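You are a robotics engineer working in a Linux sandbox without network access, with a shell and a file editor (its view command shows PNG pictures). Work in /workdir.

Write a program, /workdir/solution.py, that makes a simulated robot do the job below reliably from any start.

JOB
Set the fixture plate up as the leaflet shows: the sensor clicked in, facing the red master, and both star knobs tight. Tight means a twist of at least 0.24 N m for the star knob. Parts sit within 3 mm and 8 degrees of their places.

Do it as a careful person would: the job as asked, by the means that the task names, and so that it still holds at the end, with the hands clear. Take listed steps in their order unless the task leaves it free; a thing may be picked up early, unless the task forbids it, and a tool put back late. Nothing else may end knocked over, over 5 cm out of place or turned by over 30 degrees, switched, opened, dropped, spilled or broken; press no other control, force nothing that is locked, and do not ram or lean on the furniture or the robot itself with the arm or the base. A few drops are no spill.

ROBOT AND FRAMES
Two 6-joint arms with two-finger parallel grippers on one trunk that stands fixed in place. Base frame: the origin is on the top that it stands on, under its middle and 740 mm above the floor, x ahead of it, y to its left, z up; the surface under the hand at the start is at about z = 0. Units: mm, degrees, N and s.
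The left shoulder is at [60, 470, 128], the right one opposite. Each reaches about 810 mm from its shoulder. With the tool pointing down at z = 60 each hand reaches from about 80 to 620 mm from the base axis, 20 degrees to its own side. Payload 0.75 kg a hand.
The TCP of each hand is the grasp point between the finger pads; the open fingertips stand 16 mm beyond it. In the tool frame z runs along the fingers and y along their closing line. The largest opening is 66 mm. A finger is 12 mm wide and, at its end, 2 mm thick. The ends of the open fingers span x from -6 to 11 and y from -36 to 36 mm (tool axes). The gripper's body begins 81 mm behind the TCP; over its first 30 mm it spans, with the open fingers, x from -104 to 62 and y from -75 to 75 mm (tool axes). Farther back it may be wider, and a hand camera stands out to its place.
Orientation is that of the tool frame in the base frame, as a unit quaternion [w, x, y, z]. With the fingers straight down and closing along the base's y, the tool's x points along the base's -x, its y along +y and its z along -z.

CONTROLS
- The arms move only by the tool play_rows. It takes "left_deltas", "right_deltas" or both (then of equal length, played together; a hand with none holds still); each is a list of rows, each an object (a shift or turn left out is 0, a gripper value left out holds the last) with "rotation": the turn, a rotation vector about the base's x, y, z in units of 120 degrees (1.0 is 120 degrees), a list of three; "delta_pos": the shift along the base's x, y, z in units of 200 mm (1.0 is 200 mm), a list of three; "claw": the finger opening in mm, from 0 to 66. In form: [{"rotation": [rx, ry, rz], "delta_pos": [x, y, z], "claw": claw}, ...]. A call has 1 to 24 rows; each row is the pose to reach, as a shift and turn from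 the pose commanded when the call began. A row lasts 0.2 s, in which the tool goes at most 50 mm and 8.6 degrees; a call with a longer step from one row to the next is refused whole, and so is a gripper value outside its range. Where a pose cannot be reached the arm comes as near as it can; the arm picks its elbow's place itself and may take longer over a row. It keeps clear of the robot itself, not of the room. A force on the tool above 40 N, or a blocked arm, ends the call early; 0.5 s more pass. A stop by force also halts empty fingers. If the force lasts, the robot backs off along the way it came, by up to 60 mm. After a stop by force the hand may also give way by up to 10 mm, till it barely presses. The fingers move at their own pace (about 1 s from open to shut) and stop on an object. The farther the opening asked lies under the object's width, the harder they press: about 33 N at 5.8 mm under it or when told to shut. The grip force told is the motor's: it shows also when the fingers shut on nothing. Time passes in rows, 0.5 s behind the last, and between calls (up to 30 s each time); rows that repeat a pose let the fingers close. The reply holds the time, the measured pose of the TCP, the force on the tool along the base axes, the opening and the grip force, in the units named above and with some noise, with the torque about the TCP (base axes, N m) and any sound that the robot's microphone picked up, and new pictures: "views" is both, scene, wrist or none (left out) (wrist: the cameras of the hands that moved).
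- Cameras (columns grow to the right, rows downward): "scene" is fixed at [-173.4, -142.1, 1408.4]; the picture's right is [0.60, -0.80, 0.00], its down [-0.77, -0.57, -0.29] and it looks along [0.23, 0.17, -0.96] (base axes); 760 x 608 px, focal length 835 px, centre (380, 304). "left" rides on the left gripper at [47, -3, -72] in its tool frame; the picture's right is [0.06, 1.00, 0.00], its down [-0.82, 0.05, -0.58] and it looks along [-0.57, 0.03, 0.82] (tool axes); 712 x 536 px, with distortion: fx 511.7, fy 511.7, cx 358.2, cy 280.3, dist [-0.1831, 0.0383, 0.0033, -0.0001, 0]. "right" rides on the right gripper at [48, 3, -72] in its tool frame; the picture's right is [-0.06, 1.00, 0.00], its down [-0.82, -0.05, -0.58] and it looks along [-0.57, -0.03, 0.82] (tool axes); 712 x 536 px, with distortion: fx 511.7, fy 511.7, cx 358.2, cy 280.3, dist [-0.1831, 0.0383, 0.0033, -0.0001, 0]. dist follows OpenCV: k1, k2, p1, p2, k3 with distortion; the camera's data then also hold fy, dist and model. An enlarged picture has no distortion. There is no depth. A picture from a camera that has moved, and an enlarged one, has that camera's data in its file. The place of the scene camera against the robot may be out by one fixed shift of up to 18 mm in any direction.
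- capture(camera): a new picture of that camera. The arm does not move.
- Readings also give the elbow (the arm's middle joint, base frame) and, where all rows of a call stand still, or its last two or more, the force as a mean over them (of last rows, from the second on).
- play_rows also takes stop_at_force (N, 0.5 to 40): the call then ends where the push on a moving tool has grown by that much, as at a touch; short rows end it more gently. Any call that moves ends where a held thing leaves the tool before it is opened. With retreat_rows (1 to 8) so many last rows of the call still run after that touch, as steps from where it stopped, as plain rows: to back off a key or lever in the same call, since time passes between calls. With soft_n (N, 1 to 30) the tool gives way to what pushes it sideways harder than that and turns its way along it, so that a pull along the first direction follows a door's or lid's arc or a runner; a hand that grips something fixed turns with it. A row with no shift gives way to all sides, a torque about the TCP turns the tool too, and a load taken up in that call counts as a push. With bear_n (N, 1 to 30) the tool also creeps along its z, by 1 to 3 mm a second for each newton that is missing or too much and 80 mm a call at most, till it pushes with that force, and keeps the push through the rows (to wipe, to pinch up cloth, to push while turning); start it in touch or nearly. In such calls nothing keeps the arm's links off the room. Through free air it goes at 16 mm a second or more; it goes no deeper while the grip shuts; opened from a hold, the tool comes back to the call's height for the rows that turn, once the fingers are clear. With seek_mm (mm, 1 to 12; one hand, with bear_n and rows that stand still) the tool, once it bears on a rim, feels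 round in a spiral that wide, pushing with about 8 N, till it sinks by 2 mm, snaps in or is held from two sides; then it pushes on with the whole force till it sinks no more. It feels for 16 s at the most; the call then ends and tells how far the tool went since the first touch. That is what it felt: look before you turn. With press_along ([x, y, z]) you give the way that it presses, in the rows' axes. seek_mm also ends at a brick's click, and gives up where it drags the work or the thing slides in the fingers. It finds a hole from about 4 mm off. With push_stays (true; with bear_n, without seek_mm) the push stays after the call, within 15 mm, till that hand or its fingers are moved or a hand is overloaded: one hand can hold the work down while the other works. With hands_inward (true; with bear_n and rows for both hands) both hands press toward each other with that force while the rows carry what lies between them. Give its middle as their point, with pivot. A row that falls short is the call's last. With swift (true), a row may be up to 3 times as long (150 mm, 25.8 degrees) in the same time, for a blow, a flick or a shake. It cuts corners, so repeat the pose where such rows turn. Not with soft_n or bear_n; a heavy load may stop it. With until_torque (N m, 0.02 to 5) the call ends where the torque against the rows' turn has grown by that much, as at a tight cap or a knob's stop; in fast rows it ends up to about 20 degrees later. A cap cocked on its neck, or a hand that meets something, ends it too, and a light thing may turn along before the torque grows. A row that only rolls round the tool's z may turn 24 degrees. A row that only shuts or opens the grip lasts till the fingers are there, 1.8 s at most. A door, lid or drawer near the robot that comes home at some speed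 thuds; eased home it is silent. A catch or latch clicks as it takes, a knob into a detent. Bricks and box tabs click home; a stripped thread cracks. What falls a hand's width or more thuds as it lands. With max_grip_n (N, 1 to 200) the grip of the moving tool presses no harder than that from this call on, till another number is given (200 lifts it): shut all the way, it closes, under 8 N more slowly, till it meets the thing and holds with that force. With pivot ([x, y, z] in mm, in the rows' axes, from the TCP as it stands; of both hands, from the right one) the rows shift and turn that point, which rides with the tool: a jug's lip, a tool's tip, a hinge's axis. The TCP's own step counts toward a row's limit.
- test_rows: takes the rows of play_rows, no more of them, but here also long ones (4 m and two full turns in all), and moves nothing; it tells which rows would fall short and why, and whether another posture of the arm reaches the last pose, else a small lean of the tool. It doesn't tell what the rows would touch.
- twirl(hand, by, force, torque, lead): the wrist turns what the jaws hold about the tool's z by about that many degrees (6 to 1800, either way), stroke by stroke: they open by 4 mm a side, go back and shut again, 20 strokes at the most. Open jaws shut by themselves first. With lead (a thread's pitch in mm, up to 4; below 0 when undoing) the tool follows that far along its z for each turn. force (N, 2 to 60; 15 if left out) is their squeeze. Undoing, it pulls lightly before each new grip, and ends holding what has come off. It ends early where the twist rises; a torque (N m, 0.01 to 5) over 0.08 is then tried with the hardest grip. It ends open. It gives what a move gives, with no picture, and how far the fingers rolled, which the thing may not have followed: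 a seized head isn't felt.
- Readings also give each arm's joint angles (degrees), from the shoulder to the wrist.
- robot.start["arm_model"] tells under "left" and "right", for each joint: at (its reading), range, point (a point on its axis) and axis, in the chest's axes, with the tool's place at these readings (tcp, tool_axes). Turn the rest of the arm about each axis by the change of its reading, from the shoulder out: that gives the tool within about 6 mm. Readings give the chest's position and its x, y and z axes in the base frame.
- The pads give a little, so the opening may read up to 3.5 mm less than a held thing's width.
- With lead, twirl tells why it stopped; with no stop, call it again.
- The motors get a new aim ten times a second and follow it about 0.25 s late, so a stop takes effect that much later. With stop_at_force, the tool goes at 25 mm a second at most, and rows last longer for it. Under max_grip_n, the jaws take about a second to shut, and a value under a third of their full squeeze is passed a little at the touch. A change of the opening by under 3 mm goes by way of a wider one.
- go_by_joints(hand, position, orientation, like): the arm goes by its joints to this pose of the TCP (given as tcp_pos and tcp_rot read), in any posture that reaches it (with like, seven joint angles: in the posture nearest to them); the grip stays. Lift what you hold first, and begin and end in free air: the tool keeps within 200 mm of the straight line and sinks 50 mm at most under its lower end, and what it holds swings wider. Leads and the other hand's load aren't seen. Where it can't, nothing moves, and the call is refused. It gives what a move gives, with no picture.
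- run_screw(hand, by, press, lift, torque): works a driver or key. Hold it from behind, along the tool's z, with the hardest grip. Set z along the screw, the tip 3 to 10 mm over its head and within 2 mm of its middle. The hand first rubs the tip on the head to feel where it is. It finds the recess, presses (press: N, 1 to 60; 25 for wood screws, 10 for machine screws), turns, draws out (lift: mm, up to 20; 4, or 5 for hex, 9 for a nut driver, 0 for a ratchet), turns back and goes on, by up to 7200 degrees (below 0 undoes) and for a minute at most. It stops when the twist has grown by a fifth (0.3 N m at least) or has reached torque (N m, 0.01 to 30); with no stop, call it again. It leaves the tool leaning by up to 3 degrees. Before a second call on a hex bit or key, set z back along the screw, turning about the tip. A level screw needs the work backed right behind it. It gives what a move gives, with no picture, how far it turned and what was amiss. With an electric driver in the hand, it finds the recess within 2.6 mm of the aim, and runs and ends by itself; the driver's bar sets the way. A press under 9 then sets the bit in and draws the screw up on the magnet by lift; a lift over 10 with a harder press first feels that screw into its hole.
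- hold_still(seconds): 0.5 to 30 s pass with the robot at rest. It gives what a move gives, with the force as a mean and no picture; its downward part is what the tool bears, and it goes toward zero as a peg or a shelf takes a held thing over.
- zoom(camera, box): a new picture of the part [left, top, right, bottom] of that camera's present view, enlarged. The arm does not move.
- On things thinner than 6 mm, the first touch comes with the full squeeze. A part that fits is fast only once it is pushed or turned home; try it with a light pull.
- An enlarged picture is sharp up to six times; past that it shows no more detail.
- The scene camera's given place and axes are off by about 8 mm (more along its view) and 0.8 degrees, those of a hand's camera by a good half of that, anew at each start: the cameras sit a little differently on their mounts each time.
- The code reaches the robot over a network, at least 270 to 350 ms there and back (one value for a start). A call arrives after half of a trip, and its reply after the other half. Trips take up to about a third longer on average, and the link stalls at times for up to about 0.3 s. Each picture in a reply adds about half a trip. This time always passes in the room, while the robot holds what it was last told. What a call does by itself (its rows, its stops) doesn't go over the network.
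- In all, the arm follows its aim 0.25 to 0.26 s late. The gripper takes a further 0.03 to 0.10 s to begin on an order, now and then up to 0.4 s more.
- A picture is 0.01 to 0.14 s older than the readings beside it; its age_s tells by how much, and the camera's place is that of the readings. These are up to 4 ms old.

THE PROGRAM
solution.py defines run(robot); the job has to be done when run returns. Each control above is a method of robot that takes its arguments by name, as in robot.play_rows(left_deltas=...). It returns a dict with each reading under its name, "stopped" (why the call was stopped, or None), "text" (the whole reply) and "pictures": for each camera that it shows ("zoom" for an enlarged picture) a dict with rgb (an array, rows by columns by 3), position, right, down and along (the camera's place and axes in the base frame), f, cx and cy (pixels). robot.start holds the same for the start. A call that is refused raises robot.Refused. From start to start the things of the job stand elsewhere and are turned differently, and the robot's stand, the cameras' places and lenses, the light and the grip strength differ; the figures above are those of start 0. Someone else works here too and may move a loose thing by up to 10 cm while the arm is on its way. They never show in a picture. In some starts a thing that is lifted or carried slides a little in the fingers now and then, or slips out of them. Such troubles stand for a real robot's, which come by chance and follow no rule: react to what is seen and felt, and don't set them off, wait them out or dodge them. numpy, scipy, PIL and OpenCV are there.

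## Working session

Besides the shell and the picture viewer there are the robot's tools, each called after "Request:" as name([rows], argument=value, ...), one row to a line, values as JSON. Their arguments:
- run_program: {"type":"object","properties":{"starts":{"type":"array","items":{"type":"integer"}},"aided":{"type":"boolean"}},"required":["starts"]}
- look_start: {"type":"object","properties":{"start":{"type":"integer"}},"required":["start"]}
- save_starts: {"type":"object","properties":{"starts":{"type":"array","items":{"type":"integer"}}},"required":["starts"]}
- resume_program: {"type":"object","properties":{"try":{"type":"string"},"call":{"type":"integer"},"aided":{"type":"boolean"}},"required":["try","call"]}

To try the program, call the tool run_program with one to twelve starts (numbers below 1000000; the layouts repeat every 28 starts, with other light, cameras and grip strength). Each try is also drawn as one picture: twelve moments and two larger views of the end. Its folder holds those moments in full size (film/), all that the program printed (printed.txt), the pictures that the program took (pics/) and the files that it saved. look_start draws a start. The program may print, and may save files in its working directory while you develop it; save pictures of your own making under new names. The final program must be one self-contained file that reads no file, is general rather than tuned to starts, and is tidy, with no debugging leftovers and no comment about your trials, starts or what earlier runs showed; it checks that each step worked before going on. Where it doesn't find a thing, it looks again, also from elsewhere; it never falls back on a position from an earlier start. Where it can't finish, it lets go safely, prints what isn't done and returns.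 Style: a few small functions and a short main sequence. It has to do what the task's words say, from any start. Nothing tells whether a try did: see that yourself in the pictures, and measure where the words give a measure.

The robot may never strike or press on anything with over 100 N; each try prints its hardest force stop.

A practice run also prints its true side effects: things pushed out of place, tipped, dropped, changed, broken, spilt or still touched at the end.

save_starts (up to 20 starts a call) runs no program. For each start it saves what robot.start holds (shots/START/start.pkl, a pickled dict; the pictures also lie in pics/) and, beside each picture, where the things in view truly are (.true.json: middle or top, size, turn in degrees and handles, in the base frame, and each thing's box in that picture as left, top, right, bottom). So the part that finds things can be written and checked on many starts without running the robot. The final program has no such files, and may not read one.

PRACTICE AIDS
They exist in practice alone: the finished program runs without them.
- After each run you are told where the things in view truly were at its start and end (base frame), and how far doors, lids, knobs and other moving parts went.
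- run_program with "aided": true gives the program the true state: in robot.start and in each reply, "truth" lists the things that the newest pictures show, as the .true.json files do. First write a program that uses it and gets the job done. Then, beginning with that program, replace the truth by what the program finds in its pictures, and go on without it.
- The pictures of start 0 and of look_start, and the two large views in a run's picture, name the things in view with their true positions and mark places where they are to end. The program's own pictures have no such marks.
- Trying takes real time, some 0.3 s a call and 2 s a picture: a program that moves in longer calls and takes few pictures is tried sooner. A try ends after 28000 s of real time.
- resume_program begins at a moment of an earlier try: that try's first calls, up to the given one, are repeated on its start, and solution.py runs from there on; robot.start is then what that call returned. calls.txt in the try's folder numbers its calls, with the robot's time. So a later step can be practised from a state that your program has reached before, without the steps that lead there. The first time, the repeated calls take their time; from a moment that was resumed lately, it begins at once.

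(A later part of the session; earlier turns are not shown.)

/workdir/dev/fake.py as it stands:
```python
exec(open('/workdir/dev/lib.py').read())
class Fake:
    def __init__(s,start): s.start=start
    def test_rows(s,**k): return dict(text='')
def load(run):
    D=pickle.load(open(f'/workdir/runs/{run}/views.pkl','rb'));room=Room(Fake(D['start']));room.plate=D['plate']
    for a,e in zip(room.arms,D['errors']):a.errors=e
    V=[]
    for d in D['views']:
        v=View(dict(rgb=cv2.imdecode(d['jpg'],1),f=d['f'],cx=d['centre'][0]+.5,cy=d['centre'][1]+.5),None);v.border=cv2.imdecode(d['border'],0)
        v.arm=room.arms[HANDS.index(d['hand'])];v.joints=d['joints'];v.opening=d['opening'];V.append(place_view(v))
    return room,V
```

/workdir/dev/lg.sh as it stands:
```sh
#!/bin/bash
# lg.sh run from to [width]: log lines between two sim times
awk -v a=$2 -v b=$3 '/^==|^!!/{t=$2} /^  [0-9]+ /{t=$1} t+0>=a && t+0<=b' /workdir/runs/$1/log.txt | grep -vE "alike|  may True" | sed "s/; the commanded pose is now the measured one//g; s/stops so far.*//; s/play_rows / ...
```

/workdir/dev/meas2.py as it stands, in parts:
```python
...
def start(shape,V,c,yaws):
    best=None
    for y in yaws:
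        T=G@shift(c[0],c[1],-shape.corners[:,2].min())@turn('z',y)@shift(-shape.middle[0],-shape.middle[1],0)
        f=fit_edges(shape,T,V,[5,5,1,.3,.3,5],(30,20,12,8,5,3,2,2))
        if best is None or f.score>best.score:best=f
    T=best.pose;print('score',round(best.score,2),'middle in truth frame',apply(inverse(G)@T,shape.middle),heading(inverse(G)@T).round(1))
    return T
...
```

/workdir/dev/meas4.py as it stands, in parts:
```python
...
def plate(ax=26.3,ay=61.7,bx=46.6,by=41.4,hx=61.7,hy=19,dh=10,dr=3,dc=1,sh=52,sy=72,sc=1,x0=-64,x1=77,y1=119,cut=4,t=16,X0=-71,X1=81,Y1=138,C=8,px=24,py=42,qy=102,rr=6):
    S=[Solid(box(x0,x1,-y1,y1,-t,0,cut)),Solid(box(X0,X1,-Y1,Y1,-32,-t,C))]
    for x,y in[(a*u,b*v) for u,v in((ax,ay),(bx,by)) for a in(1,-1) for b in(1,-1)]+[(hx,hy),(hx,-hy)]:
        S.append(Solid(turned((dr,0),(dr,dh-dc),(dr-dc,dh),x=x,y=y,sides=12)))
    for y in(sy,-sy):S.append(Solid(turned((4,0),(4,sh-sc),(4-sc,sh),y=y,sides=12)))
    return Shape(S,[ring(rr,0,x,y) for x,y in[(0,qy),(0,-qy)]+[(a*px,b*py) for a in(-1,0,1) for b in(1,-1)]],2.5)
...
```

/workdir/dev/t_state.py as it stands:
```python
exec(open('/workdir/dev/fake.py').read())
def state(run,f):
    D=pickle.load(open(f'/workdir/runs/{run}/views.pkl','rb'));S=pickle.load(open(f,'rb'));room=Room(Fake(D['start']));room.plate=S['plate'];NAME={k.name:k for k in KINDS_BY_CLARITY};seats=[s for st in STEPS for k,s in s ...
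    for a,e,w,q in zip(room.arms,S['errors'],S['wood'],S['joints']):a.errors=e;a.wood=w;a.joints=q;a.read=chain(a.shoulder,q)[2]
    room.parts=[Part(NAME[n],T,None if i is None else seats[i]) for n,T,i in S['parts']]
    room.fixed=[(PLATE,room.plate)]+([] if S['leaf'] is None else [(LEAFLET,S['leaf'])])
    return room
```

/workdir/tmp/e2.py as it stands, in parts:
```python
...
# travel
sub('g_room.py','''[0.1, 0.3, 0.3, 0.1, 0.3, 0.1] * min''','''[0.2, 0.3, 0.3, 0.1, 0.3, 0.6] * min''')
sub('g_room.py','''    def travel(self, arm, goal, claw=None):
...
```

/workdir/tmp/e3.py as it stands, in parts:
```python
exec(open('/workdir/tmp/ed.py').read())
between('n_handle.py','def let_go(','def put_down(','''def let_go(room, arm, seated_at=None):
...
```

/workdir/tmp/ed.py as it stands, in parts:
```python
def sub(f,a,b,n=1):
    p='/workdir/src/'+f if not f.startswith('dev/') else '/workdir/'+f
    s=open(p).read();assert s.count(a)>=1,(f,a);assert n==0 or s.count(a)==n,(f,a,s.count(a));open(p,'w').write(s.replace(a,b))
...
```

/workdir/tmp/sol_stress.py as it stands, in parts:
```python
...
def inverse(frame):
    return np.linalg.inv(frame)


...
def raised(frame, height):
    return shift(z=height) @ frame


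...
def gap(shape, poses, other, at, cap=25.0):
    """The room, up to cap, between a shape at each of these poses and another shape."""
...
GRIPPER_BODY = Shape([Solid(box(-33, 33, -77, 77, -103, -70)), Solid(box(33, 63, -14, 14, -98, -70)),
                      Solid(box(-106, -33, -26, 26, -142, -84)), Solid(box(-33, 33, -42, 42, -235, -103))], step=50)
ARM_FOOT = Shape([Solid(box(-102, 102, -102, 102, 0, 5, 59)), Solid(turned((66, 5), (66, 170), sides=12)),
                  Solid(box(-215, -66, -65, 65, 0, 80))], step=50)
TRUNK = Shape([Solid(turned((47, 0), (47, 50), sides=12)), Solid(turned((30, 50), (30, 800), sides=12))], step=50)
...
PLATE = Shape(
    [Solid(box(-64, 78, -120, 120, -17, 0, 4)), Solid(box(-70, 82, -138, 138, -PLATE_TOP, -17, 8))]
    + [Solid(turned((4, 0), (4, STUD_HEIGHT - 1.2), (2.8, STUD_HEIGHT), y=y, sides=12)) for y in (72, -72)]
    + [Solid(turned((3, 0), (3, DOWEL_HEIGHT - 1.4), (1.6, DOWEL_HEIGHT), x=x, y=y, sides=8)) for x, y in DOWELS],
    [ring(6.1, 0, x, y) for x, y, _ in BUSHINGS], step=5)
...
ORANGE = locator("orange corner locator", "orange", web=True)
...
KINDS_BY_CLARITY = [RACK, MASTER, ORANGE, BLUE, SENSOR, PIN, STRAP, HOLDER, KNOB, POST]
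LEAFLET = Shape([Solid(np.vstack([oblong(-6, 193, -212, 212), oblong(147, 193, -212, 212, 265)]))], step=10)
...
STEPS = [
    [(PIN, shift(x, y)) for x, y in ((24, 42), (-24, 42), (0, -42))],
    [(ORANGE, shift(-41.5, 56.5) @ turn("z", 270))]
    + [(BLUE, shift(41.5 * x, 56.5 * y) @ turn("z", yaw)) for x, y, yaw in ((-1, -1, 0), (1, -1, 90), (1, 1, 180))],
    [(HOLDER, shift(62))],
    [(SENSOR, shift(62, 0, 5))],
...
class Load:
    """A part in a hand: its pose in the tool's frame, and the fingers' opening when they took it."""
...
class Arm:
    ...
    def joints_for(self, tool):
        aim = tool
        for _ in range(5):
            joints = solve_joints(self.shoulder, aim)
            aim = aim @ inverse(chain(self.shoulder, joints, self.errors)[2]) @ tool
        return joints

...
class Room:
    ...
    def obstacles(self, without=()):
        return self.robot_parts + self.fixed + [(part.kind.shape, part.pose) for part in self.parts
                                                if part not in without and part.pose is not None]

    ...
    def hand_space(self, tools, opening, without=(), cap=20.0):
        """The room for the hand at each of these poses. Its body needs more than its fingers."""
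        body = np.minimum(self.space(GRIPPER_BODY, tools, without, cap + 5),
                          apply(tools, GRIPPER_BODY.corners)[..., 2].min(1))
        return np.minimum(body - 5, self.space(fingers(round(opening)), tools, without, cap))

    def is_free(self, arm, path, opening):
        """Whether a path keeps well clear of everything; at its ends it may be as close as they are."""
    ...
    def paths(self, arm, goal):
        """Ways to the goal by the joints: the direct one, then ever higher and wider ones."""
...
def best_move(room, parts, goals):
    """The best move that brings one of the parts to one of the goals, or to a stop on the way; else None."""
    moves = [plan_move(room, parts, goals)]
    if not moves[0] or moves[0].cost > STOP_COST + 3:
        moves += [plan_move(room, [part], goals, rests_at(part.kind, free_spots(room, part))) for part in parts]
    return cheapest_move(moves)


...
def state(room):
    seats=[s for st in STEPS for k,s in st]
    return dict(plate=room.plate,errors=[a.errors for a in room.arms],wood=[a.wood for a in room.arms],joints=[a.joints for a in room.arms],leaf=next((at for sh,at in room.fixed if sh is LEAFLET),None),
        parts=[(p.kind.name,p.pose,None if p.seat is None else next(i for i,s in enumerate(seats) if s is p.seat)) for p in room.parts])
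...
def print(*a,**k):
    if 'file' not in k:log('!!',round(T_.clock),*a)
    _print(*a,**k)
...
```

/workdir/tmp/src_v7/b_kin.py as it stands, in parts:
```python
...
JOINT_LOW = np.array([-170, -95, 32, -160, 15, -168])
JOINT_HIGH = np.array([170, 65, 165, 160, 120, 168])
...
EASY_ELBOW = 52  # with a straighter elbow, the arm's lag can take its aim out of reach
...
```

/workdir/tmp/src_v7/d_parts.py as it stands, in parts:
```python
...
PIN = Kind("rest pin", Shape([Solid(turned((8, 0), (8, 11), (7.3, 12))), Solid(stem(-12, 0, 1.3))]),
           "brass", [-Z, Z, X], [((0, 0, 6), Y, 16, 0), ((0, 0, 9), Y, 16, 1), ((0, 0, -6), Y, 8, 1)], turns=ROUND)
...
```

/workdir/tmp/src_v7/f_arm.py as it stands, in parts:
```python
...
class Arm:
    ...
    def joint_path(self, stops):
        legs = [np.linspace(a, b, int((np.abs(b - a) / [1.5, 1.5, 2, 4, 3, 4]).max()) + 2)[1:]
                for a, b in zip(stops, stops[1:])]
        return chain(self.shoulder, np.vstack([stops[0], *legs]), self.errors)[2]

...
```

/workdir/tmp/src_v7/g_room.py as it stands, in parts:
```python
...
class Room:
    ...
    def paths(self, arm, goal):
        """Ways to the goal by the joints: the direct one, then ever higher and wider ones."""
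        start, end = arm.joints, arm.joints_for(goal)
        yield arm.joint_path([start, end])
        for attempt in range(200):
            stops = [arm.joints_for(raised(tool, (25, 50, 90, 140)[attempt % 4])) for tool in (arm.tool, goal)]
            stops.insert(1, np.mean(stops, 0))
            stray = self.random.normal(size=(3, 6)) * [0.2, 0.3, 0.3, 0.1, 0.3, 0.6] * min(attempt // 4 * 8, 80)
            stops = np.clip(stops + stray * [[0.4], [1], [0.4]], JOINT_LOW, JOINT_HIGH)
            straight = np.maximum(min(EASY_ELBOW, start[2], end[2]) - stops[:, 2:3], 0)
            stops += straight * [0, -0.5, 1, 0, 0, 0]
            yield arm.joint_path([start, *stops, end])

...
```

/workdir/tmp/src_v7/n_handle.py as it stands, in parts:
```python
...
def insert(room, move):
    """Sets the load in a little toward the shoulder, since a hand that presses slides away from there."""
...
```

```bash
cd /workdir && cp solution.py tmp/sol_stress.py && grep -n "^==" runs/025_start131/log.txt | head -5 | cut -c1-140; cat > tmp/t_way.py <<'EOF'
exec(open('/workdir/dev/t_state.py').read())
is_barred=lambda *a:False
room=state('025_start131','/workdir/runs/025_start131/s04.pkl')
part=[p for p in room.parts if p.kind is ORANGE][0];m=best_move(room,[part],[room.plate@STEPS[1][0][1]]);arm=m.arm
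print(arm.hand,m.cost,m.start[:3,3])
tool=raised(m.start@m.hold,30);arm.joints=arm.joints_for(tool);arm.width=33;arm.load=Load(part,inverse(m.hold),33);part.pose=None
goal=raised(m.end,36)@m.hold;print(arm.joints.round(),arm.joints_for(goal).round())
names={id(k.shape):k.name for k in KINDS_BY_CLARITY};names.update({id(PLATE):'plate',id(LEAFLET):'leaf',id(TRUNK):'trunk',id(ARM_FOOT):'foot'})
ok=[]
for i,p in enumerate(room.paths(arm,goal)):
    if room.is_free(arm,p,33):ok.append(i)
    if i<6:
        r=room.hand_space(p,33);j=r[3:-3].argmin()+3
        print(i,len(p),j,r[0].round(),r[-1].round(),r[j].round(),p[j,:3,3].round(),[(names[id(s)],gap(GRIPPER_BODY,p[j][None],s,a,30)[0].round()) for s,a in room.obstacles() if gap(GRIPPER_BODY,p[j][None],s,a,30)[0]<25])
print(ok)
EOF
export OMP_NUM_THREADS=1 OPENBLAS_NUM_THREADS=1; python3 tmp/t_way.py; grep -A6 "^== 465" runs/025_start131/log.txt | tail -2; awk '$0~/play_rows|go_by/' runs/025_start131/calls.txt | awk '{print}' | sed -n 1,2p | cut -c1-200
```

```text
3:== 273 rest pin right final 2.42 [89.2 42.3 12.0] 0 > [250.3 -190.9 32.0] 0 tilt 0 0 w 16
18:== 328 rest pin right final 3.46 [94.6 -13.1 12.0] 0 > [274.8 -107.0 32.0] 0 tilt 8 8 w 16
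32:== 398 rest pin left final 5.51 [394.5 235.9 12.0] 0 > [226.8 -106.8 32.0] 0 tilt 15 15 w 16
48:== 465 orange corner locator left final 5.21 [60.8 191.7 0.0] 0 > [209.3 -92.2 32.0] 0 tilt 22 22 w 34
63:== 553 orange corner locator right final 2.24 [92.2 63.6 0.0] 0 > [209.3 -92.2 32.0] 0 tilt 8 8 w 34
left 5.2107611434095045 [ 60.82 191.74   0.  ]
[-108.   -4.  135.   27.   53.   71.] [-83.  51.  38.  21.  89.  95.]
0 50 27 20.0 20.0 -37.0 [100. -12.  95.] [('trunk', np.int64(-32))]
1 54 27 20.0 20.0 -38.0 [ 85.  12. 123.] [('trunk', np.int64(-32))]
2 59 32 20.0 20.0 -38.0 [ 87.  -1. 158.] [('trunk', np.int64(-32))]
3 66 35 20.0 20.0 -38.0 [ 87.   0. 205.] [('trunk', np.int64(-32))]
4 66 40 20.0 20.0 -37.0 [109.   2. 230.] [('trunk', np.int64(-32))]
5 55 29 20.0 20.0 -37.0 [89.  2. 82.] [('trunk', np.int64(-32))]
[]
  creep [-0.1 -0.3 0.3] [-0.2 -0.2 -0.0]
  withdraw 3.70 [-0.5 -0.2 -0.9]
1 3.2 s play_rows
2 5.7 s play_rows
```

```bash
cd /workdir && python3 - <<'EOF'
exec(open('/workdir/tmp/ed.py').read())
sub('g_room.py','''            stops.insert(1, np.mean(stops, 0))
''','''            shares = self.random.uniform(-0.2, 1.2, 6) if attempt > 8 and attempt % 3 else 0.5  # of each joint's way
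            stops.insert(1, stops[0] + shares * (stops[1] - stops[0]))
''')
EOF
export OMP_NUM_THREADS=1 OPENBLAS_NUM_THREADS=1; dev/build.sh dev/trace.py; python3 tmp/t_way.py | tail -1
cat >> tmp/t_way.py <<'EOF'
s,e=arm.joints_for(raised(arm.tool,90)),arm.joints_for(raised(goal,50))
for mid in([-75,-4,135,27,53,71],[-60,10,100,0,70,90],[-70,20,70,0,80,90],[-83,45,40,21,89,95]):
    p=arm.joint_path([arm.joints,s,np.array(mid,float),e,arm.joints_for(goal)]);r=room.hand_space(p,33);print(mid,r.min().round(),r.argmin(),len(p),p[r.argmin(),:3,3].round())
print(e.round(),(arm.tool[:3,:3]).round(1),goal[:3,:3].round(1))
EOF
python3 tmp/t_way.py | tail -10
```

```text
[96]
[96]
[-75, -4, 135, 27, 53, 71] 15.0 29 96 [199. 229.  49.]
[-60, 10, 100, 0, 70, 90] 20.0 0 89 [ 48. 191.  50.]
[-70, 20, 70, 0, 80, 90] -4.0 26 70 [143.  48. 183.]
[-83, 45, 40, 21, 89, 95] -36.0 31 70 [100.   0. 174.]
[-83.  55.  21.  21. 101. 100.] [[ 0.9 -0.3  0.4]
 [-0.3 -0.9 -0.1]
 [ 0.4  0.  -0.9]] [[ 0.9 -0.   0.4]
 [-0.  -1.  -0. ]
 [ 0.4  0.  -0.9]]
```

```bash
cd /workdir && cat > tmp/t_way2.py <<'EOF'
exec(open('/workdir/dev/t_state.py').read())
import glob
is_barred=lambda *a:False
def paths(self,arm,goal,q1,sh,w):
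    start,end=arm.joints,arm.joints_for(goal)
    for attempt in range(200):
        stops=[arm.joints_for(raised(tool,(25,50,90,140)[attempt%4])) for tool in(arm.tool,goal)]
        shares=self.random.uniform(-.2,1.2,6) if sh and attempt>8 and attempt%3 else .5
        stops.insert(1,stops[0]+shares*(stops[1]-stops[0]))
        stray=self.random.normal(size=(3,6))*[q1,.3,.3,.1,.3,.6]*min(attempt//4*8,80)
        stops=np.clip(stops+stray*[[w],[1],[w]],JOINT_LOW,JOINT_HIGH)
        straight=np.maximum(min(EASY_ELBOW,start[2],end[2])-stops[:,2:3],0)
        stops+=straight*[0,-.5,1,0,0,0]
        yield arm.joint_path([start,*stops,end])
cases=[]
room=state('025_start131','/workdir/runs/025_start131/s04.pkl')
part=[p for p in room.parts if p.kind is ORANGE][0];cases.append((room,best_move(room,[part],[room.plate@STEPS[1][0][1]])))
room=state('027_start151','/workdir/runs/027_start151/s04.pkl')
part=[p for p in room.parts if p.kind is PIN and p.seat is None][0];cases.append((room,best_move(room,[part],[room.plate@s for k,s in STEPS[0] if not any(p.seat is s for p in room.parts)])))
for room,m in cases:
    arm,part=m.arm,m.part;tool=raised(m.start@m.hold,30);arm.joints=arm.joints_for(tool);arm.width=m.width;arm.load=Load(part,inverse(m.hold),m.width);part.pose=None
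    goal=raised(m.end,25+11*m.final)@m.hold;print(m.cost,goal[:3,3].round(),arm.joints.round(),arm.joints_for(goal).round())
    for v in((.2,0,.4),(.2,1,.4),(.4,0,.4),(.4,1,.4),(.4,1,.2)):
        print(v,[i for i,p in enumerate(paths(room,arm,goal,*v)) if room.is_free(arm,p,m.width)])
EOF
export OMP_NUM_THREADS=1 OPENBLAS_NUM_THREADS=1; grep "^==" runs/027_start151/log.txt | head -6 | cut -c1-120; timeout 560 python3 tmp/t_way2.py | cut -c1-200
```

```text
== 266 rest pin left final 2.42 [130.1 79.8 12.0] 0 > [252.6 58.5 32.0] 0 tilt 0 0 w 16
== 325 rest pin left final 2.42 [80.6 236.9 12.0] 0 > [252.6 58.5 32.0] 0 tilt 0 0 w 16
== 389 rest pin left final 3.03 [337.8 586.2 12.0] 0 > [276.7 142.5 32.0] 0 tilt 0 0 w 16
== 466 rest pin left STOP 52.91 [174.5 171.6 12.0] 180 > [80.0 -60.0 12.0] 180 tilt 15 15 w 8
== 535 rest pin right STOP 42.34 [130.3 59.7 12.0] 180 > [340.0 -330.0 8.0] 90 tilt 38 53 w 16
== 585 rest pin right final 18.15 [339.6 -329.8 8.0] 90 > [228.7 142.6 32.0] 0 tilt 52 38 w 16
5.2107611434095045 [197. -97.  88.] [-108.   -4.  135.   27.   53.   71.] [-83.  51.  38.  21.  89.  95.]
(0.2, 0, 0.4) []
(0.2, 1, 0.4) []
(0.4, 0, 0.4) []
(0.4, 1, 0.4) [58, 68, 161]
(0.4, 1, 0.2) [149, 154]
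52.90572016402893 [ 81. -60.  56.] [-77.  -1. 126.  14.  53. -83.] [-81.  37.  68. -20.  74.  92.]
(0.2, 0, 0.4) [71, 74, 83, 126, 140, 187]
(0.2, 1, 0.4) [18, 122, 160, 162]
(0.4, 0, 0.4) [28, 39, 70, 122, 130, 135, 144, 161, 163, 169, 187]
(0.4, 1, 0.4) [10, 50, 79, 95, 106, 163, 167]
(0.4, 1, 0.2) [36, 46, 54, 59, 66, 90, 115, 121, 123, 131, 138]
```

```bash
cd /workdir && python3 - <<'EOF'
exec(open('/workdir/tmp/ed.py').read())
sub('g_room.py','[0.2, 0.3, 0.3, 0.1, 0.3, 0.6]','[0.4, 0.3, 0.3, 0.1, 0.3, 0.6]')
EOF
export OMP_NUM_THREADS=1 OPENBLAS_NUM_THREADS=1; dev/build.sh dev/trace.py; cp solution.py tmp/sol_stress.py; grep -B12 -A8 "fingers shut to 0.1" runs/027_start150/log.txt | grep -v "alike\|may True" | cut -c1-170; grep -B6 -A14 "slid too far" runs/027_start150/log.txt | grep -v "alike\|may True" | cut -c1-170
```

```text
  491 play_rows {} F [0.8 0.0 2.6] w 37.20 q6 -25.17 None left hand out of reach, approached as far as the arm can: row 1 (row 1: the arm would meet the robot's body; sho
  492 play_rows {} F [-0.6 -0.4 2.2] w 37.20 q6 -25.15 None left hand out of reach, approached as far as the arm can: row 1 (row 1: the arm would meet the robot's body; s
  493 play_rows {} F [0.4 0.9 2.6] w 37.20 q6 -25.15 None left hand out of reach, approached as far as the arm can: row 1 (row 1: the arm would meet the robot's body; sho
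  494 play_rows {} F [0.4 -0.3 1.9] w 37.20 q6 -25.16 None left hand out of reach, approached as far as the arm can: row 1 (row 1: the arm would meet the robot's body; sh
  496 play_rows {} F [1.4 0.2 2.2] w 37.20 q6 -25.14 None left hand out of reach, approached as far as the arm can: row 1 (row 1: the arm would meet the robot's body; sho
  496 play_rows {} F [0.5 0.8 1.1] w 37.20 q6 -25.16 None left hand out of reach, approached as far as the arm can: row 1 (row 1: the arm would meet the robot's body; sho
  creep [2.5 -0.7 18.7] [-0.4 -0.1 -0.2]
  502 play_rows {} F [0.2 1.1 1.0] w 36.80 q6 -25.71 None left hand out of reach, approached as far as the arm can: row 1 (row 1: the arm would meet the robot's body; sho
  503 play_rows {} F [0.1 1.4 0.7] w 36.80 q6 -25.71 None left hand out of reach, approached as far as the arm can: row 1 (row 1: the arm would meet the robot's body; sho
  504 play_rows {} F [-0.4 1.5 0.1] w 36.80 q6 -25.72 None left hand out of reach, approached as far as the arm can: row 1 (row 1: the arm would meet the robot's body; sh
  505 play_rows {} F [-0.1 0.3 0.8] w 36.80 q6 -25.53 None left hand out of reach, approached as far as the arm can: row 1 (row 1: the arm would meet the robot's body; sh
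  withdraw 3.20 [-1.2 -1.7 -2.8]
!! 508 Step 1: the fingers shut to 0.1 mm on the rest pin.
  may False 15 -30 [88.8 335.6 18.6] 25
  may False 15 150 [93.0 333.1 17.3] 25
  may False 7 150 [91.8 333.8 17.9] 25
  may False 15 -30 [91.4 334.0 18.6] 25
== 519 rest pin left STOP 27.72 [83.3 338.8 7.3] 90 > [100.0 0.0 8.0] 90 tilt 22 22 w 16
  1358 play_rows {'bear_n': 12, 'seek_mm': 3} [0.7 3.4 11.2] [0.9 -0.6 -0.1] F [2.6 5.0 4.9] w 21.20 q6 154.16 stopped in row 4 (right hand): it sank and bears again, or 
  1375 play_rows {'bear_n': 20, 'seek_mm': 3} [0.9 3.6 10.7] [2.4 -0.8 -1.4] F [0.3 -0.6 6.9] w 21.20 q6 155.13 None the right tool went since the first touch: [-0.2, -0.
  1378 play_rows {'bear_n': 26} [1.5 13.1 7.2] [5.8 -2.3 -0.5] F [2.2 7.1 23.3] w 21.20 q6 153.72 None 
  withdraw 6.70 [2.1 -0.2 -1.7]
  measure_load 0.79 134 [0.2 2.4 8.5] [-23.2 0.2 -0.4] #87
  plate_in 0.54 222 [0.3 0.1 0.5] [0.0 0.1 -0.0] #88
!! 1387 Step 7: the clamp strap has slid too far in the fingers.
put_aside
  creep [0.9 0.0 0.0] [-0.1 -0.3 -0.2]
  1406 play_rows {'bear_n': 2} [31.5 -416.3 -67.1] [17.5 17.2 88.8] F [6.4 0.7 4.5] w 21.20 q6 14.24 None 
  withdraw 4.50 [0.6 0.5 -0.1]
== 1416 clamp strap right final 5.37 [342.7 -330.1 0.0] 0 > [302.9 72.9 64.0] 0 tilt 15 15 w 22
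  sight 0.63 137 [0.5 0.1 -0.7] [0.1 -0.3 -0.4] #89
  sight 0.66 149 [-0.1 -0.2 -0.3] [0.1 -1.0 0.0] #90
  creep [0.4 -0.1 0.1] [-0.1 0.2 0.1]
  withdraw 3.60 [-0.1 -0.5 0.1]
  took 21.80 21.90
```

```bash
cd /workdir && dev/lg.sh 027_start150 1290 1388 200 | cut -c1-175 | tail -22; echo; grep -h "seek_mm" runs/02[4-7]_start*/log.txt | grep " w 2[12]\." | cut -c1-140
```

```text
  withdraw 2.20 [1.4 1.1 0.1]
  plate_in 0.60 835 [0.1 0.2 0.6] [-0.0 -0.0 0.0] #81
  check_seated 0.76 134 [0.1 1.0 -0.8] [-0.4 -0.1 -0.0] #82
== 1313 clamp strap right final 8.52 [270.1 -187.7 0.0] 0 > [302.9 72.9 64.0] 0 tilt 15 15 w 22
  sight 0.79 172 [-0.1 -0.2 0.5] [0.3 0.1 -0.1] #83
  sight 0.83 172 [0.0 0.1 -0.3] [0.4 0.0 0.1] #84
  creep [0.3 0.5 0.0] [-0.1 0.1 0.2]
  withdraw 3.90 [0.3 0.9 1.8]
  took 21.20 21.20
  measure_load 0.83 139 [0.9 -0.2 -0.4] [0.8 0.1 0.2] #85
  plate_in 0.57 232 [0.0 1.1 0.6] [0.1 -0.0 -0.0] #86
  creep [-0.3 0.4 -0.7] [-0.2 0.3 -0.1]
  1354 {bear_n: 4} [0.5 1.7 17.7] [0.5 0.0 -0.2] F [0.9 -0.4 3.0] w 21.20 q6 154.30
  1358 {bear_n: 12, seek_mm: 3} [0.7 3.4 11.2] [0.9 -0.6 -0.1] F [2.6 5.0 4.9] w 21.20 q6 154.16 it sank and bears again, or is held from two sides 
  1375 {bear_n: 20, seek_mm: 3} [0.9 3.6 10.7] [2.4 -0.8 -1.4] F [0.3 -0.6 6.9] w 21.20 q6 155.13 None 
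  1378 {bear_n: 26} [1.5 13.1 7.2] [5.8 -2.3 -0.5] F [2.2 7.1 23.3] w 21.20 q6 153.72
  withdraw 6.70 [2.1 -0.2 -1.7]
  measure_load 0.79 134 [0.2 2.4 8.5] [-23.2 0.2 -0.4] #87
  plate_in 0.54 222 [0.3 0.1 0.5] [0.0 0.1 -0.0] #88
!! 1387 Step 7: the clamp strap has slid too far in the fingers.
put_aside
  creep [0.9 0.0 0.0] [-0.1 -0.3 -0.2]

  1043 play_rows {'bear_n': 12, 'seek_mm': 3} [-1.1 0.9 -1.2] [-4.3 -1.2 0.5] F [3.1 -6.9 8.9] w 22.90 q6 -139.51 None the left tool went si
  1115 play_rows {'bear_n': 12, 'seek_mm': 3} [-0.0 -1.1 0.7] [1.1 -0.6 0.1] F [4.2 3.7 5.6] w 22.70 q6 44.72 stopped in row 4 (right hand):
  1483 play_rows {'bear_n': 12, 'seek_mm': 3} [-1.1 -2.4 -0.8] [2.8 -1.4 -0.6] F [9.8 15.3 4.9] w 21.90 q6 148.94 None the right tool went s
  882 play_rows {'bear_n': 12, 'seek_mm': 3} [0.1 -0.1 1.6] [-0.6 -0.8 0.0] F [2.6 -6.5 6.6] w 22.80 q6 -63.63 stopped in row 4 (left hand):
  1174 play_rows {'bear_n': 12, 'seek_mm': 3} [0.4 0.7 -0.3] [-0.5 -0.1 -0.0] F [1.5 4.5 6.5] w 21.30 q6 -20.82 stopped in row 4 (right hand
  1146 play_rows {'bear_n': 12, 'seek_mm': 3} [0.5 0.1 7.4] [2.6 -0.5 -0.2] F [-0.9 -2.8 1.2] w 21.70 q6 154.90 stopped in row 4 (right hand
  1156 play_rows {'bear_n': 20, 'seek_mm': 3} [0.2 1.1 -3.5] [4.7 -0.7 -0.4] F [0.2 -2.6 3.2] w 21.70 q6 153.60 stopped in row 4 (right hand
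  994 play_rows {'bear_n': 12, 'seek_mm': 3} [0.3 -0.6 1.0] [0.1 -0.1 -0.1] F [3.0 -5.3 6.8] w 22.70 q6 -63.08 stopped in row 4 (left hand):
  1304 play_rows {'bear_n': 12, 'seek_mm': 3} [-1.1 -0.3 -0.4] [1.0 -0.5 -1.0] F [3.6 7.2 11.6] w 21.50 q6 -27.60 None the right tool went s
  1292 play_rows {'bear_n': 12, 'seek_mm': 3} [-0.8 0.6 -0.1] [1.3 -0.4 -0.1] F [0.4 1.0 4.2] w 21.40 q6 148.71 stopped in row 4 (right hand
  1318 play_rows {'bear_n': 12, 'seek_mm': 3} [1.2 -0.9 -0.8] [-0.5 0.2 -1.9] F [-6.8 -0.3 8.5] w 21.90 q6 33.85 None the left tool went sin
  1369 play_rows {'bear_n': 12, 'seek_mm': 3} [-0.3 -0.3 -1.0] [2.1 -0.4 0.2] F [0.3 0.6 2.0] w 21.70 q6 148.35 stopped in row 4 (right hand
  1469 play_rows {'bear_n': 12, 'seek_mm': 3} [-0.7 -1.5 -0.2] [1.8 -0.4 -0.4] F [-2.0 -3.8 -3.6] w 21.70 q6 153.35 stopped in row 4 (right 
  1241 play_rows {'bear_n': 12, 'seek_mm': 3} [-1.4 -0.8 0.2] [3.1 -1.2 0.2] F [-0.3 0.1 0.3] w 21.50 q6 152.60 stopped in row 4 (right hand
  1358 play_rows {'bear_n': 12, 'seek_mm': 3} [0.7 3.4 11.2] [0.9 -0.6 -0.1] F [2.6 5.0 4.9] w 21.20 q6 154.16 stopped in row 4 (right hand)
  1375 play_rows {'bear_n': 20, 'seek_mm': 3} [0.9 3.6 10.7] [2.4 -0.8 -1.4] F [0.3 -0.6 6.9] w 21.20 q6 155.13 None the right tool went sin
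  1019 play_rows {'bear_n': 12, 'seek_mm': 3} [1.1 -0.3 1.0] [0.4 0.2 0.3] F [-0.2 2.3 1.8] w 22.70 q6 -50.81 stopped in row 4 (left hand): 
  1300 play_rows {'bear_n': 12, 'seek_mm': 3} [0.7 -0.8 0.0] [0.1 -0.1 0.4] F [0.8 -2.5 3.9] w 21.70 q6 29.17 stopped in row 4 (left hand): 
  1433 play_rows {'bear_n': 12, 'seek_mm': 3} [-0.3 0.9 -0.5] [-1.2 -0.3 0.9] F [1.3 -4.8 2.8] w 21.50 q6 22.18 stopped in row 4 (left hand)
```

```bash
cd /workdir; pgrep -af stress.py; for i in $(seq 25 45); do [ -f tmp/st/$i.txt ] && echo "$i: $(tail -n 1 tmp/st/$i.txt | cut -c1-150)"; done; wc -l src/*.py; cat dev/build.sh; diff -r tmp/src_v7 src
```

```text
9529 xargs -P2 -I{} sh -c python3 dev/stress.py {} > tmp/st/{}.txt 2>&1
10357 sh -c python3 dev/stress.py 33 > tmp/st/33.txt 2>&1
10360 sh -c python3 dev/stress.py 34 > tmp/st/34.txt 2>&1
25: seed 25 024_start123 19 moves, costs [7, 18, 41, 49]
26: seed 26 024_start127 20 moves, costs [17, 22, 25, 48]
27: seed 27 025_start131 21 moves, costs [8, 8, 8, 8]
28: seed 28 025_start130 23 moves, costs [23, 26, 29, 48]
29: seed 29 022_start64 22 moves, costs [10, 18, 28, 51]
30: seed 30 022_start56 8 moves, costs [1, 2, 3, 3]
31: seed 31 022_start57 21 moves, costs [9, 10, 22, 31]
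32: seed 32 022_start59 19 moves, costs [8, 12, 22, 35]
33: 
34: 
  104 src/a_core.py
   54 src/b_kin.py
  119 src/c_shape.py
   32 src/d_models.py
  130 src/d_parts.py
  133 src/e_view.py
  163 src/f_arm.py
  119 src/g_room.py
  128 src/h_calibrate.py
   46 src/i_survey.py
   38 src/j_colours.py
  232 src/k_search.py
  224 src/m_plan.py
  100 src/m_zclose.py
  243 src/n_handle.py
  111 src/o_main.py
 1976 total
#!/bin/bash
cd /workdir; cat src/*.py "$@" > solution.py; python3 -c "import solution"
diff -r tmp/src_v7/g_room.py src/g_room.py
57,58c57,59
<             stops.insert(1, np.mean(stops, 0))
<             stray = self.random.normal(size=(3, 6)) * [0.2, 0.3, 0.3, 0.1, 0.3, 0.6] * min(attempt // 4 * 8, 80)
---
>             shares = self.random.uniform(-0.2, 1.2, 6) if attempt > 8 and attempt % 3 else 0.5  # of each joint's way
>             stops.insert(1, stops[0] + shares * (stops[1] - stops[0]))
>             stray = self.random.normal(size=(3, 6)) * [0.4, 0.3, 0.3, 0.1, 0.3, 0.6] * min(attempt // 4 * 8, 80)
diff -r tmp/src_v7/m_plan.py src/m_plan.py
142c142
<     """The cost of getting from each pose to an end, with two stops at most. costs is by arm, pose and hold."""
---
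>     """The cost of getting from each pose to an end, with three stops at most. costs is by arm, pose and hold."""
144c144
<     for _ in range(2):
---
>     for _ in range(3):
```

```bash
cd /workdir; cat src/n_handle.py src/o_main.py
```

```text
# ---------------------------------------------------------------- handling parts

DOWN = [0, 0, -1]
KNOB_TWIST = 0.4  # N m
STROKE_DROP = 1  # how far one roll of the wrist runs a knob down its thread
KNOB_OPENING = 44  # lets the fingers pass round its lobes
WRIST_END = 152


def creep(arm, goal, along=-UP, tolerance=0.7):
    """Brings the tool along a line to a goal nearby, in ever shorter steps, as the joints stick and slip."""
    for left in (24, 12, 6, 3, 1.5, 0, 0, 0, 0):
        by, spin = difference(goal, arm.tool)
        to_go = by @ along
        if left < 3 and -2 < to_go < 1 and norm(by - to_go * along) < tolerance and norm(spin) < 2:
            return
        if not left or left < 0.7 * to_go:
            aim = moved(goal, -along * (left or np.clip(to_go, -2, 0)))
            if left < 3 and norm(spin) < 1.2:
                aim[:3, :3] = arm.tool[:3, :3]
            arm.play(arm.line(aim, 12))


def widest(room, part, tool, width):
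    """How far the fingers open beside a part: well clear of it, if the things round it allow."""
    for opening in np.minimum(width + SPARE + np.array([12, 8, 4]), OPEN):
        if room.space(fingers(round(opening)), tool[None], [part], 4)[0] > 3.5:
            return opening
    return min(width + SPARE, OPEN)


def withdraw(arm, start, way):
    """Moves the tool straight out from start. Short first steps take up the joints' friction, which leads it astray."""
    for distance in (6, 6, 8, 12, 20):
        arm.play([moved(start, distance * unit(way))])
    arm.play(arm.line(moved(start, way), 15))


def back_off(arm, tool):
    """Draws the open fingers back along themselves, starting from the given pose."""
    withdraw(arm, tool, -STAND_OFF * tool[:3, 2])


def reach_for(room, move):
    """Brings the open fingers round the part. Gives the pose that the tool is meant to have there."""
    arm, part = move.arm, move.part
    part.pose, tool = move.start, move.start @ move.way_in
    room.travel(arm, tool @ shift(z=-STAND_OFF), widest(room, part, tool, move.width))
    sight(room, move)
    arm.play(arm.line(part.pose @ move.way_in @ shift(z=-30)))
    sight(room, move)
    tool = part.pose @ move.way_in
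    creep(arm, tool, tool[:3, 2])
    return tool


def take(room, move):
    """Picks the part up."""
    arm, part, tool = move.arm, move.part, reach_for(room, move)
    opening = arm.width
    arm.stay(6, 0)
    if not -3.5 < arm.width - move.width < 2:
        width = arm.width
        arm.stay(3, min(opening, OPEN))
        back_off(arm, tool)
        raise Trouble(f"the fingers shut to {width} mm on the {part.kind.name}")
    off = apply(inverse(arm.tool), tool[:3, 3]) * [1, 0, 1]
    arm.load, part.pose = Load(part, shift(*off) @ inverse(move.hold), arm.width), None
    withdraw(arm, arm.tool, 30 * UP)


def line_up(room, move):
    """Brings the load over its end and measures both. Gives the tool's pose with the load at its end."""
    arm, load, height = move.arm, move.arm.load, move.part.kind.entry * move.final + 14
    arm.play(arm.line(raised(move.end, height) @ inverse(load.in_hand)))
    view = arm.look()
    measure_load(arm, view)
    slip = plate_in(room, view) @ inverse(room.plate) if move.final else np.eye(4)
    tool = move.end @ inverse(load.in_hand)
    if joint_room(arm.joints_for(tool)) < -1 or room.hand_space(tool[None], load.width)[0] < -2.5:
        raise Trouble(f"the {load.part.kind.name} has slid too far in the fingers")
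    return slip @ tool


def let_go(room, arm, seated_at=None):
    tool, load, arm.load = arm.tool, arm.load, None
    load.part.pose = load.part.kind.settled(tool @ load.in_hand) if seated_at is None else seated_at
    arm.stay(3, widest(room, load.part, tool, load.width + 1))
    back_off(arm, tool)


def put_down(room, move):
    creep(move.arm, line_up(room, move))
    let_go(room, move.arm)


def press_home(arm, goal):
    """Presses the load into its seat, feeling for the way in if it bears on a rim. Tells whether it got there."""
    part = arm.load.part
    arm.stay(9, bear_n=4, press_along=DOWN)
    for force in (12, 20, 26):
        off = arm.tool[:3, 3] - goal[:3, 3]
        on_rim = off[2] > part.kind.entry - 3
        if norm(off[:2]) > (3 if on_rim else 5) or (on_rim and force > 12):
            break
        seek = {"seek_mm": 3} if on_rim or force == 20 else {}
        arm.stay(4 if seek else 9, bear_n=force, press_along=DOWN, **seek)
        off = arm.tool[:3, 3] - goal[:3, 3]
        if part.fast or (part.kind is not SENSOR and off[2] < 3 and norm(off[:2]) < 5):
            return True
    return part.fast


def insert(room, move):
    """Sets the load in a little toward the shoulder, since a hand that presses slides away from there."""
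    arm, part = move.arm, move.part
    inward = unit((arm.shoulder - move.end[:3, 3]) * [1, 1, 0])
    for _ in range(4):
        goal = line_up(room, move)
        creep(arm, moved(goal, (part.kind.entry + 1.5) * UP + 0.7 * inward), tolerance=0.6)
        if press_home(arm, goal):
            let_go(room, arm, move.end)
            if not part.fast:
                check_seated(room, move)
            return
        withdraw(arm, arm.tool, max(goal[2, 3] + part.kind.entry + 14 - arm.tool[2, 3], 20) * UP)
    raise Trouble(f"the {part.kind.name} does not go in")


def start_thread(room, move):
    """Sets the knob on its stud and turns it till a light pull no longer lifts it."""
    arm = move.arm
    for _ in range(3):
        goal = line_up(room, move)
        creep(arm, raised(goal, KNOB.entry + 1.5))
        arm.stay(6, bear_n=4, press_along=DOWN)
        begin, axis = arm.joints[5], arm.read[:3, 2]
        if arm.roll(WRIST_END - begin, axis, bear_n=4, press_along=DOWN, until_torque=0.3)["stopped"]:
            arm.roll(begin - arm.joints[5], axis)
        height = arm.tool[2, 3]
        arm.stay(12, bear_n=4, press_along=UP.tolist())
        if arm.tool[2, 3] < height + 6:
            move.part.pose, arm.load = arm.tool @ arm.load.in_hand, None
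            return
        arm.roll(begin - arm.joints[5], axis)
    raise Trouble("the star knob does not catch its thread")


def centre_on(arm, middle):
    upright = shift(*middle) @ turn("z", heading(arm.tool @ TOOL_DOWN)) @ TOOL_DOWN
    if np.greater(norm(np.array(difference(upright, arm.tool))), (3.5, 2.5)).any():
        creep(arm, upright, tolerance=3)


def wind_back(arm, middle, axis):
    """Opens the fingers round a knob, and rolls the wrist back by whole lobes."""
    arm.stay(1, KNOB_OPENING, max_grip_n=200)
    if arm.tool[2, 3] < middle[2] - 6:
        centre_on(arm, middle)
    arm.roll(-60 * ((arm.joints[5] + WRIST_END + 10) // 60), axis)
    centre_on(arm, middle)


def turn_knob(move, axis, grip, by, step, torque):
    """Grips the knob and turns it. Tells whether it withstood that torque."""
    move.arm.stay(2, 0, max_grip_n=grip)
    if move.arm.width < move.width - 6:
        move.part.lose()
        raise Trouble("the fingers miss the star knob on its stud")
    return "torque" in (move.arm.roll(by, axis, step, until_torque=torque)["stopped"] or "")


def tighten(move):
    """Runs a knob down its stud with a light grip. It is tight once it withstands a hard twist twice in a row."""
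    arm, knob, tool = move.arm, move.part, move.end @ move.hold
    middle, axis = np.r_[knob.pose[:2, 3], tool[2, 3] + 4], arm.readings_at([tool])[0, :3, 2]
    down, withstood = False, 0
    try:
        for _ in range(16):
            wind_back(arm, middle, axis)
            if down and turn_knob(move, axis, grip=200, by=58, step=2.5, torque=KNOB_TWIST):
                withstood = withstood + 1 if abs(arm.tool[2, 3] - middle[2]) < 6 else 0  # lower, the strap is met
                if withstood == 2:
                    knob.pose, knob.fast = move.end, True
                    return
            else:
                to_go, withstood = knob.pose[2, 3] - move.end[2, 3], 0
                knob.pose = raised(knob.pose, -min(to_go, STROKE_DROP))
                met = turn_knob(move, axis, grip=12, by=WRIST_END - arm.joints[5], step=20, torque=0.2)
                down = met or to_go < STROKE_DROP
        raise Trouble("the star knob does not get tight")
    finally:
        arm.stay(2, KNOB_OPENING, max_grip_n=200)
        back_off(arm, arm.tool)


def carry_out(room, move):
    """Takes the part, and brings it to its seat or to its stop on the way."""
    arm, part = move.arm, move.part
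    screwing = move.final and part.kind is KNOB
    if screwing and is_on_stud(part, move.end):
        reach_for(room, move)
    else:
        if screwing:
            ends = move.end @ turn("z", np.arange(0, 360, 5))
            move.end = ends[np.abs(arm.joints_for(ends @ move.hold)[:, 5] + WRIST_END - 4).argmin()]
        take(room, move)
        room.travel(arm, raised(move.end, part.kind.entry * move.final + 25) @ inverse(arm.load.in_hand))
        (start_thread if screwing else insert if move.final else put_down)(room, move)
    if screwing:
        tighten(move)
        check_seated(room, move)


def drag_clear(room, parts):
    """Drags one of these parts out of its tight spot, if a hand can. They all have to be looked for anew."""
    move = cheapest_move(plan_drag(room, part) for part in parts)
    if move:
        arm, way = move.arm, move.end[:3, 3] - move.start[:3, 3]
        reach_for(room, move)
        arm.stay(3, 0)
        arm.stay(6, bear_n=4, press_along=DOWN)
        arm.play(arm.line(moved(arm.tool, way), 4), bear_n=4, press_along=DOWN)
        withdraw(arm, arm.tool, STAND_OFF * UP)
    for part in parts:
        part.lose()


def put_aside(room, arm):
    """Puts the load down on a free spot, in the rest that suits the way it is held."""
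    part, hold = arm.load.part, inverse(arm.load.in_hand)
    ends = (np.array(rests_at(part.kind, free_spots(room, part)))[:, None] @ part.kind.symmetries).reshape(-1, 4, 4)
    tools = ends @ hold
    costs = posture_costs(arm, tools) + failure_costs(room, raised(tools, 30)) + 99 * (tip_heights(tools, 0) < -1)
    for tool in tools[costs.argsort()[:60]]:
        if room.hand_space(tool[None], arm.load.width + SPARE)[0] > 3 and not is_barred(room, arm, tool, 30):
            room.travel(arm, raised(tool, 30))
            creep(arm, raised(tool, 3))
            arm.stay(5, bear_n=2, press_along=DOWN)
            return let_go(room, arm)
    raise Trouble(f"there is no room to put the {part.kind.name} down")


# ---------------------------------------------------------------- the job

MOST_TRIES = 18  # for one more part to get into its seat


def open_seats(room, step):
    return [(kind, seat) for kind, seat in step if not any(part.seat is seat for part in room.parts)]


def loose_parts(room, kind):
    return [part for part in room.parts if part.kind is kind and part.seat is None and part.pose is not None]


def make_room(room, parts):
    """A move that takes a loose neighbour away from one of these parts, or None."""
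    others = [other for other in room.parts
              if other.seat is None and other.pose is not None and other.kind is not RACK and other not in parts]
    for distance, other in sorted(((min(norm(other.middle - part.middle) for part in parts), other)
                                   for other in others), key=lambda pair: pair[0]):
        if distance < 130:
            spots = [spot for spot in free_spots(room, other) if all(norm(spot - part.middle) > 130 for part in parts)]
            move = plan_move(room, [other], rests_at(other.kind, spots)) if spots else None
            if move:
                move.final = False
                return move
    return None


def fill_a_seat(room, seats):
    """Brings a part to one of these seats, or a stage nearer to it."""
    kind = seats[0][0]
    seats = [seat for other, seat in seats if other is kind]
    if not loose_parts(room, kind):
        find_missing(room)
    parts = loose_parts(room, kind)
    if not parts:
        raise Impossible(f"a {kind.name} was not found")
    goals = [room.plate @ seat for seat in seats]
    for part, (seat, goal) in itertools.product(parts, zip(seats, goals)):
        if is_in_place(kind, part.pose, goal) and (part.fast or kind not in (SENSOR, KNOB)):
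            part.pose, part.seat = goal, seat
            return
        if kind is KNOB and is_on_stud(part, goal):
            parts, goals = [part], [goal]
            break
    move = best_move(room, parts, goals) or make_room(room, parts)
    if not move:
        drag_clear(room, parts)
        raise Trouble(f"no arm could bring a {kind.name} to its seat from where it was")
    carry_out(room, move)
    if move.final:
        seat = min(seats, key=lambda seat: mismatch(kind, room.plate @ seat, move.end)[0])
        move.part.pose, move.part.seat = room.plate @ seat, seat


def recover(room):
    """Frees the hands after a trouble, and looks for what has gone missing."""
    for arm in room.arms:
        if arm.load:
            put_aside(room, arm)
    find_missing(room)


def set_up(room):
    """Takes the leaflet's steps in their order, and checks each before the next."""
    most_seated, tries, checked, troubled = 0, 0, 0, False
    while tries < MOST_TRIES:
        done = next((i for i, step in enumerate(STEPS) if open_seats(room, step)), len(STEPS))
        try:
            if troubled:
                recover(room)
                troubled = False
            elif done > checked:
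                check_step(room)
                checked = done
            elif done < len(STEPS):
                checked = done
                fill_a_seat(room, open_seats(room, STEPS[done]))
            else:
                return
        except Trouble as trouble:
            print(f"Step {min(done + 1, len(STEPS))}: {trouble}.")
            room.failures += [arm.tool for arm in room.arms if arm is room.working]
            troubled = True
        seated = sum(part.seat is not None for part in room.parts)
        most_seated, tries = max(seated, most_seated), 0 if seated > most_seated else tries + 1
    raise Impossible("too much has gone wrong")


def clear_hands(room):
    for arm in sorted(room.arms, key=lambda arm: arm is not room.working):
        try:
            if arm.load:
                put_aside(room, arm)
            room.park(arm)
        except Trouble as trouble:
            print(f"Clearing the hands: {trouble}.")


def run(robot):
    room = Room(robot)
    try:
        get_bearings(room)
        set_up(room)
    except (Trouble, Impossible) as reason:
        print(f"Stopped: {reason}.")
    clear_hands(room)
    left = [kind.name for step in STEPS for kind, _ in open_seats(room, step)]
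    print("Not done: " + ", ".join(left) + "." if left else "The fixture is set up.")
```

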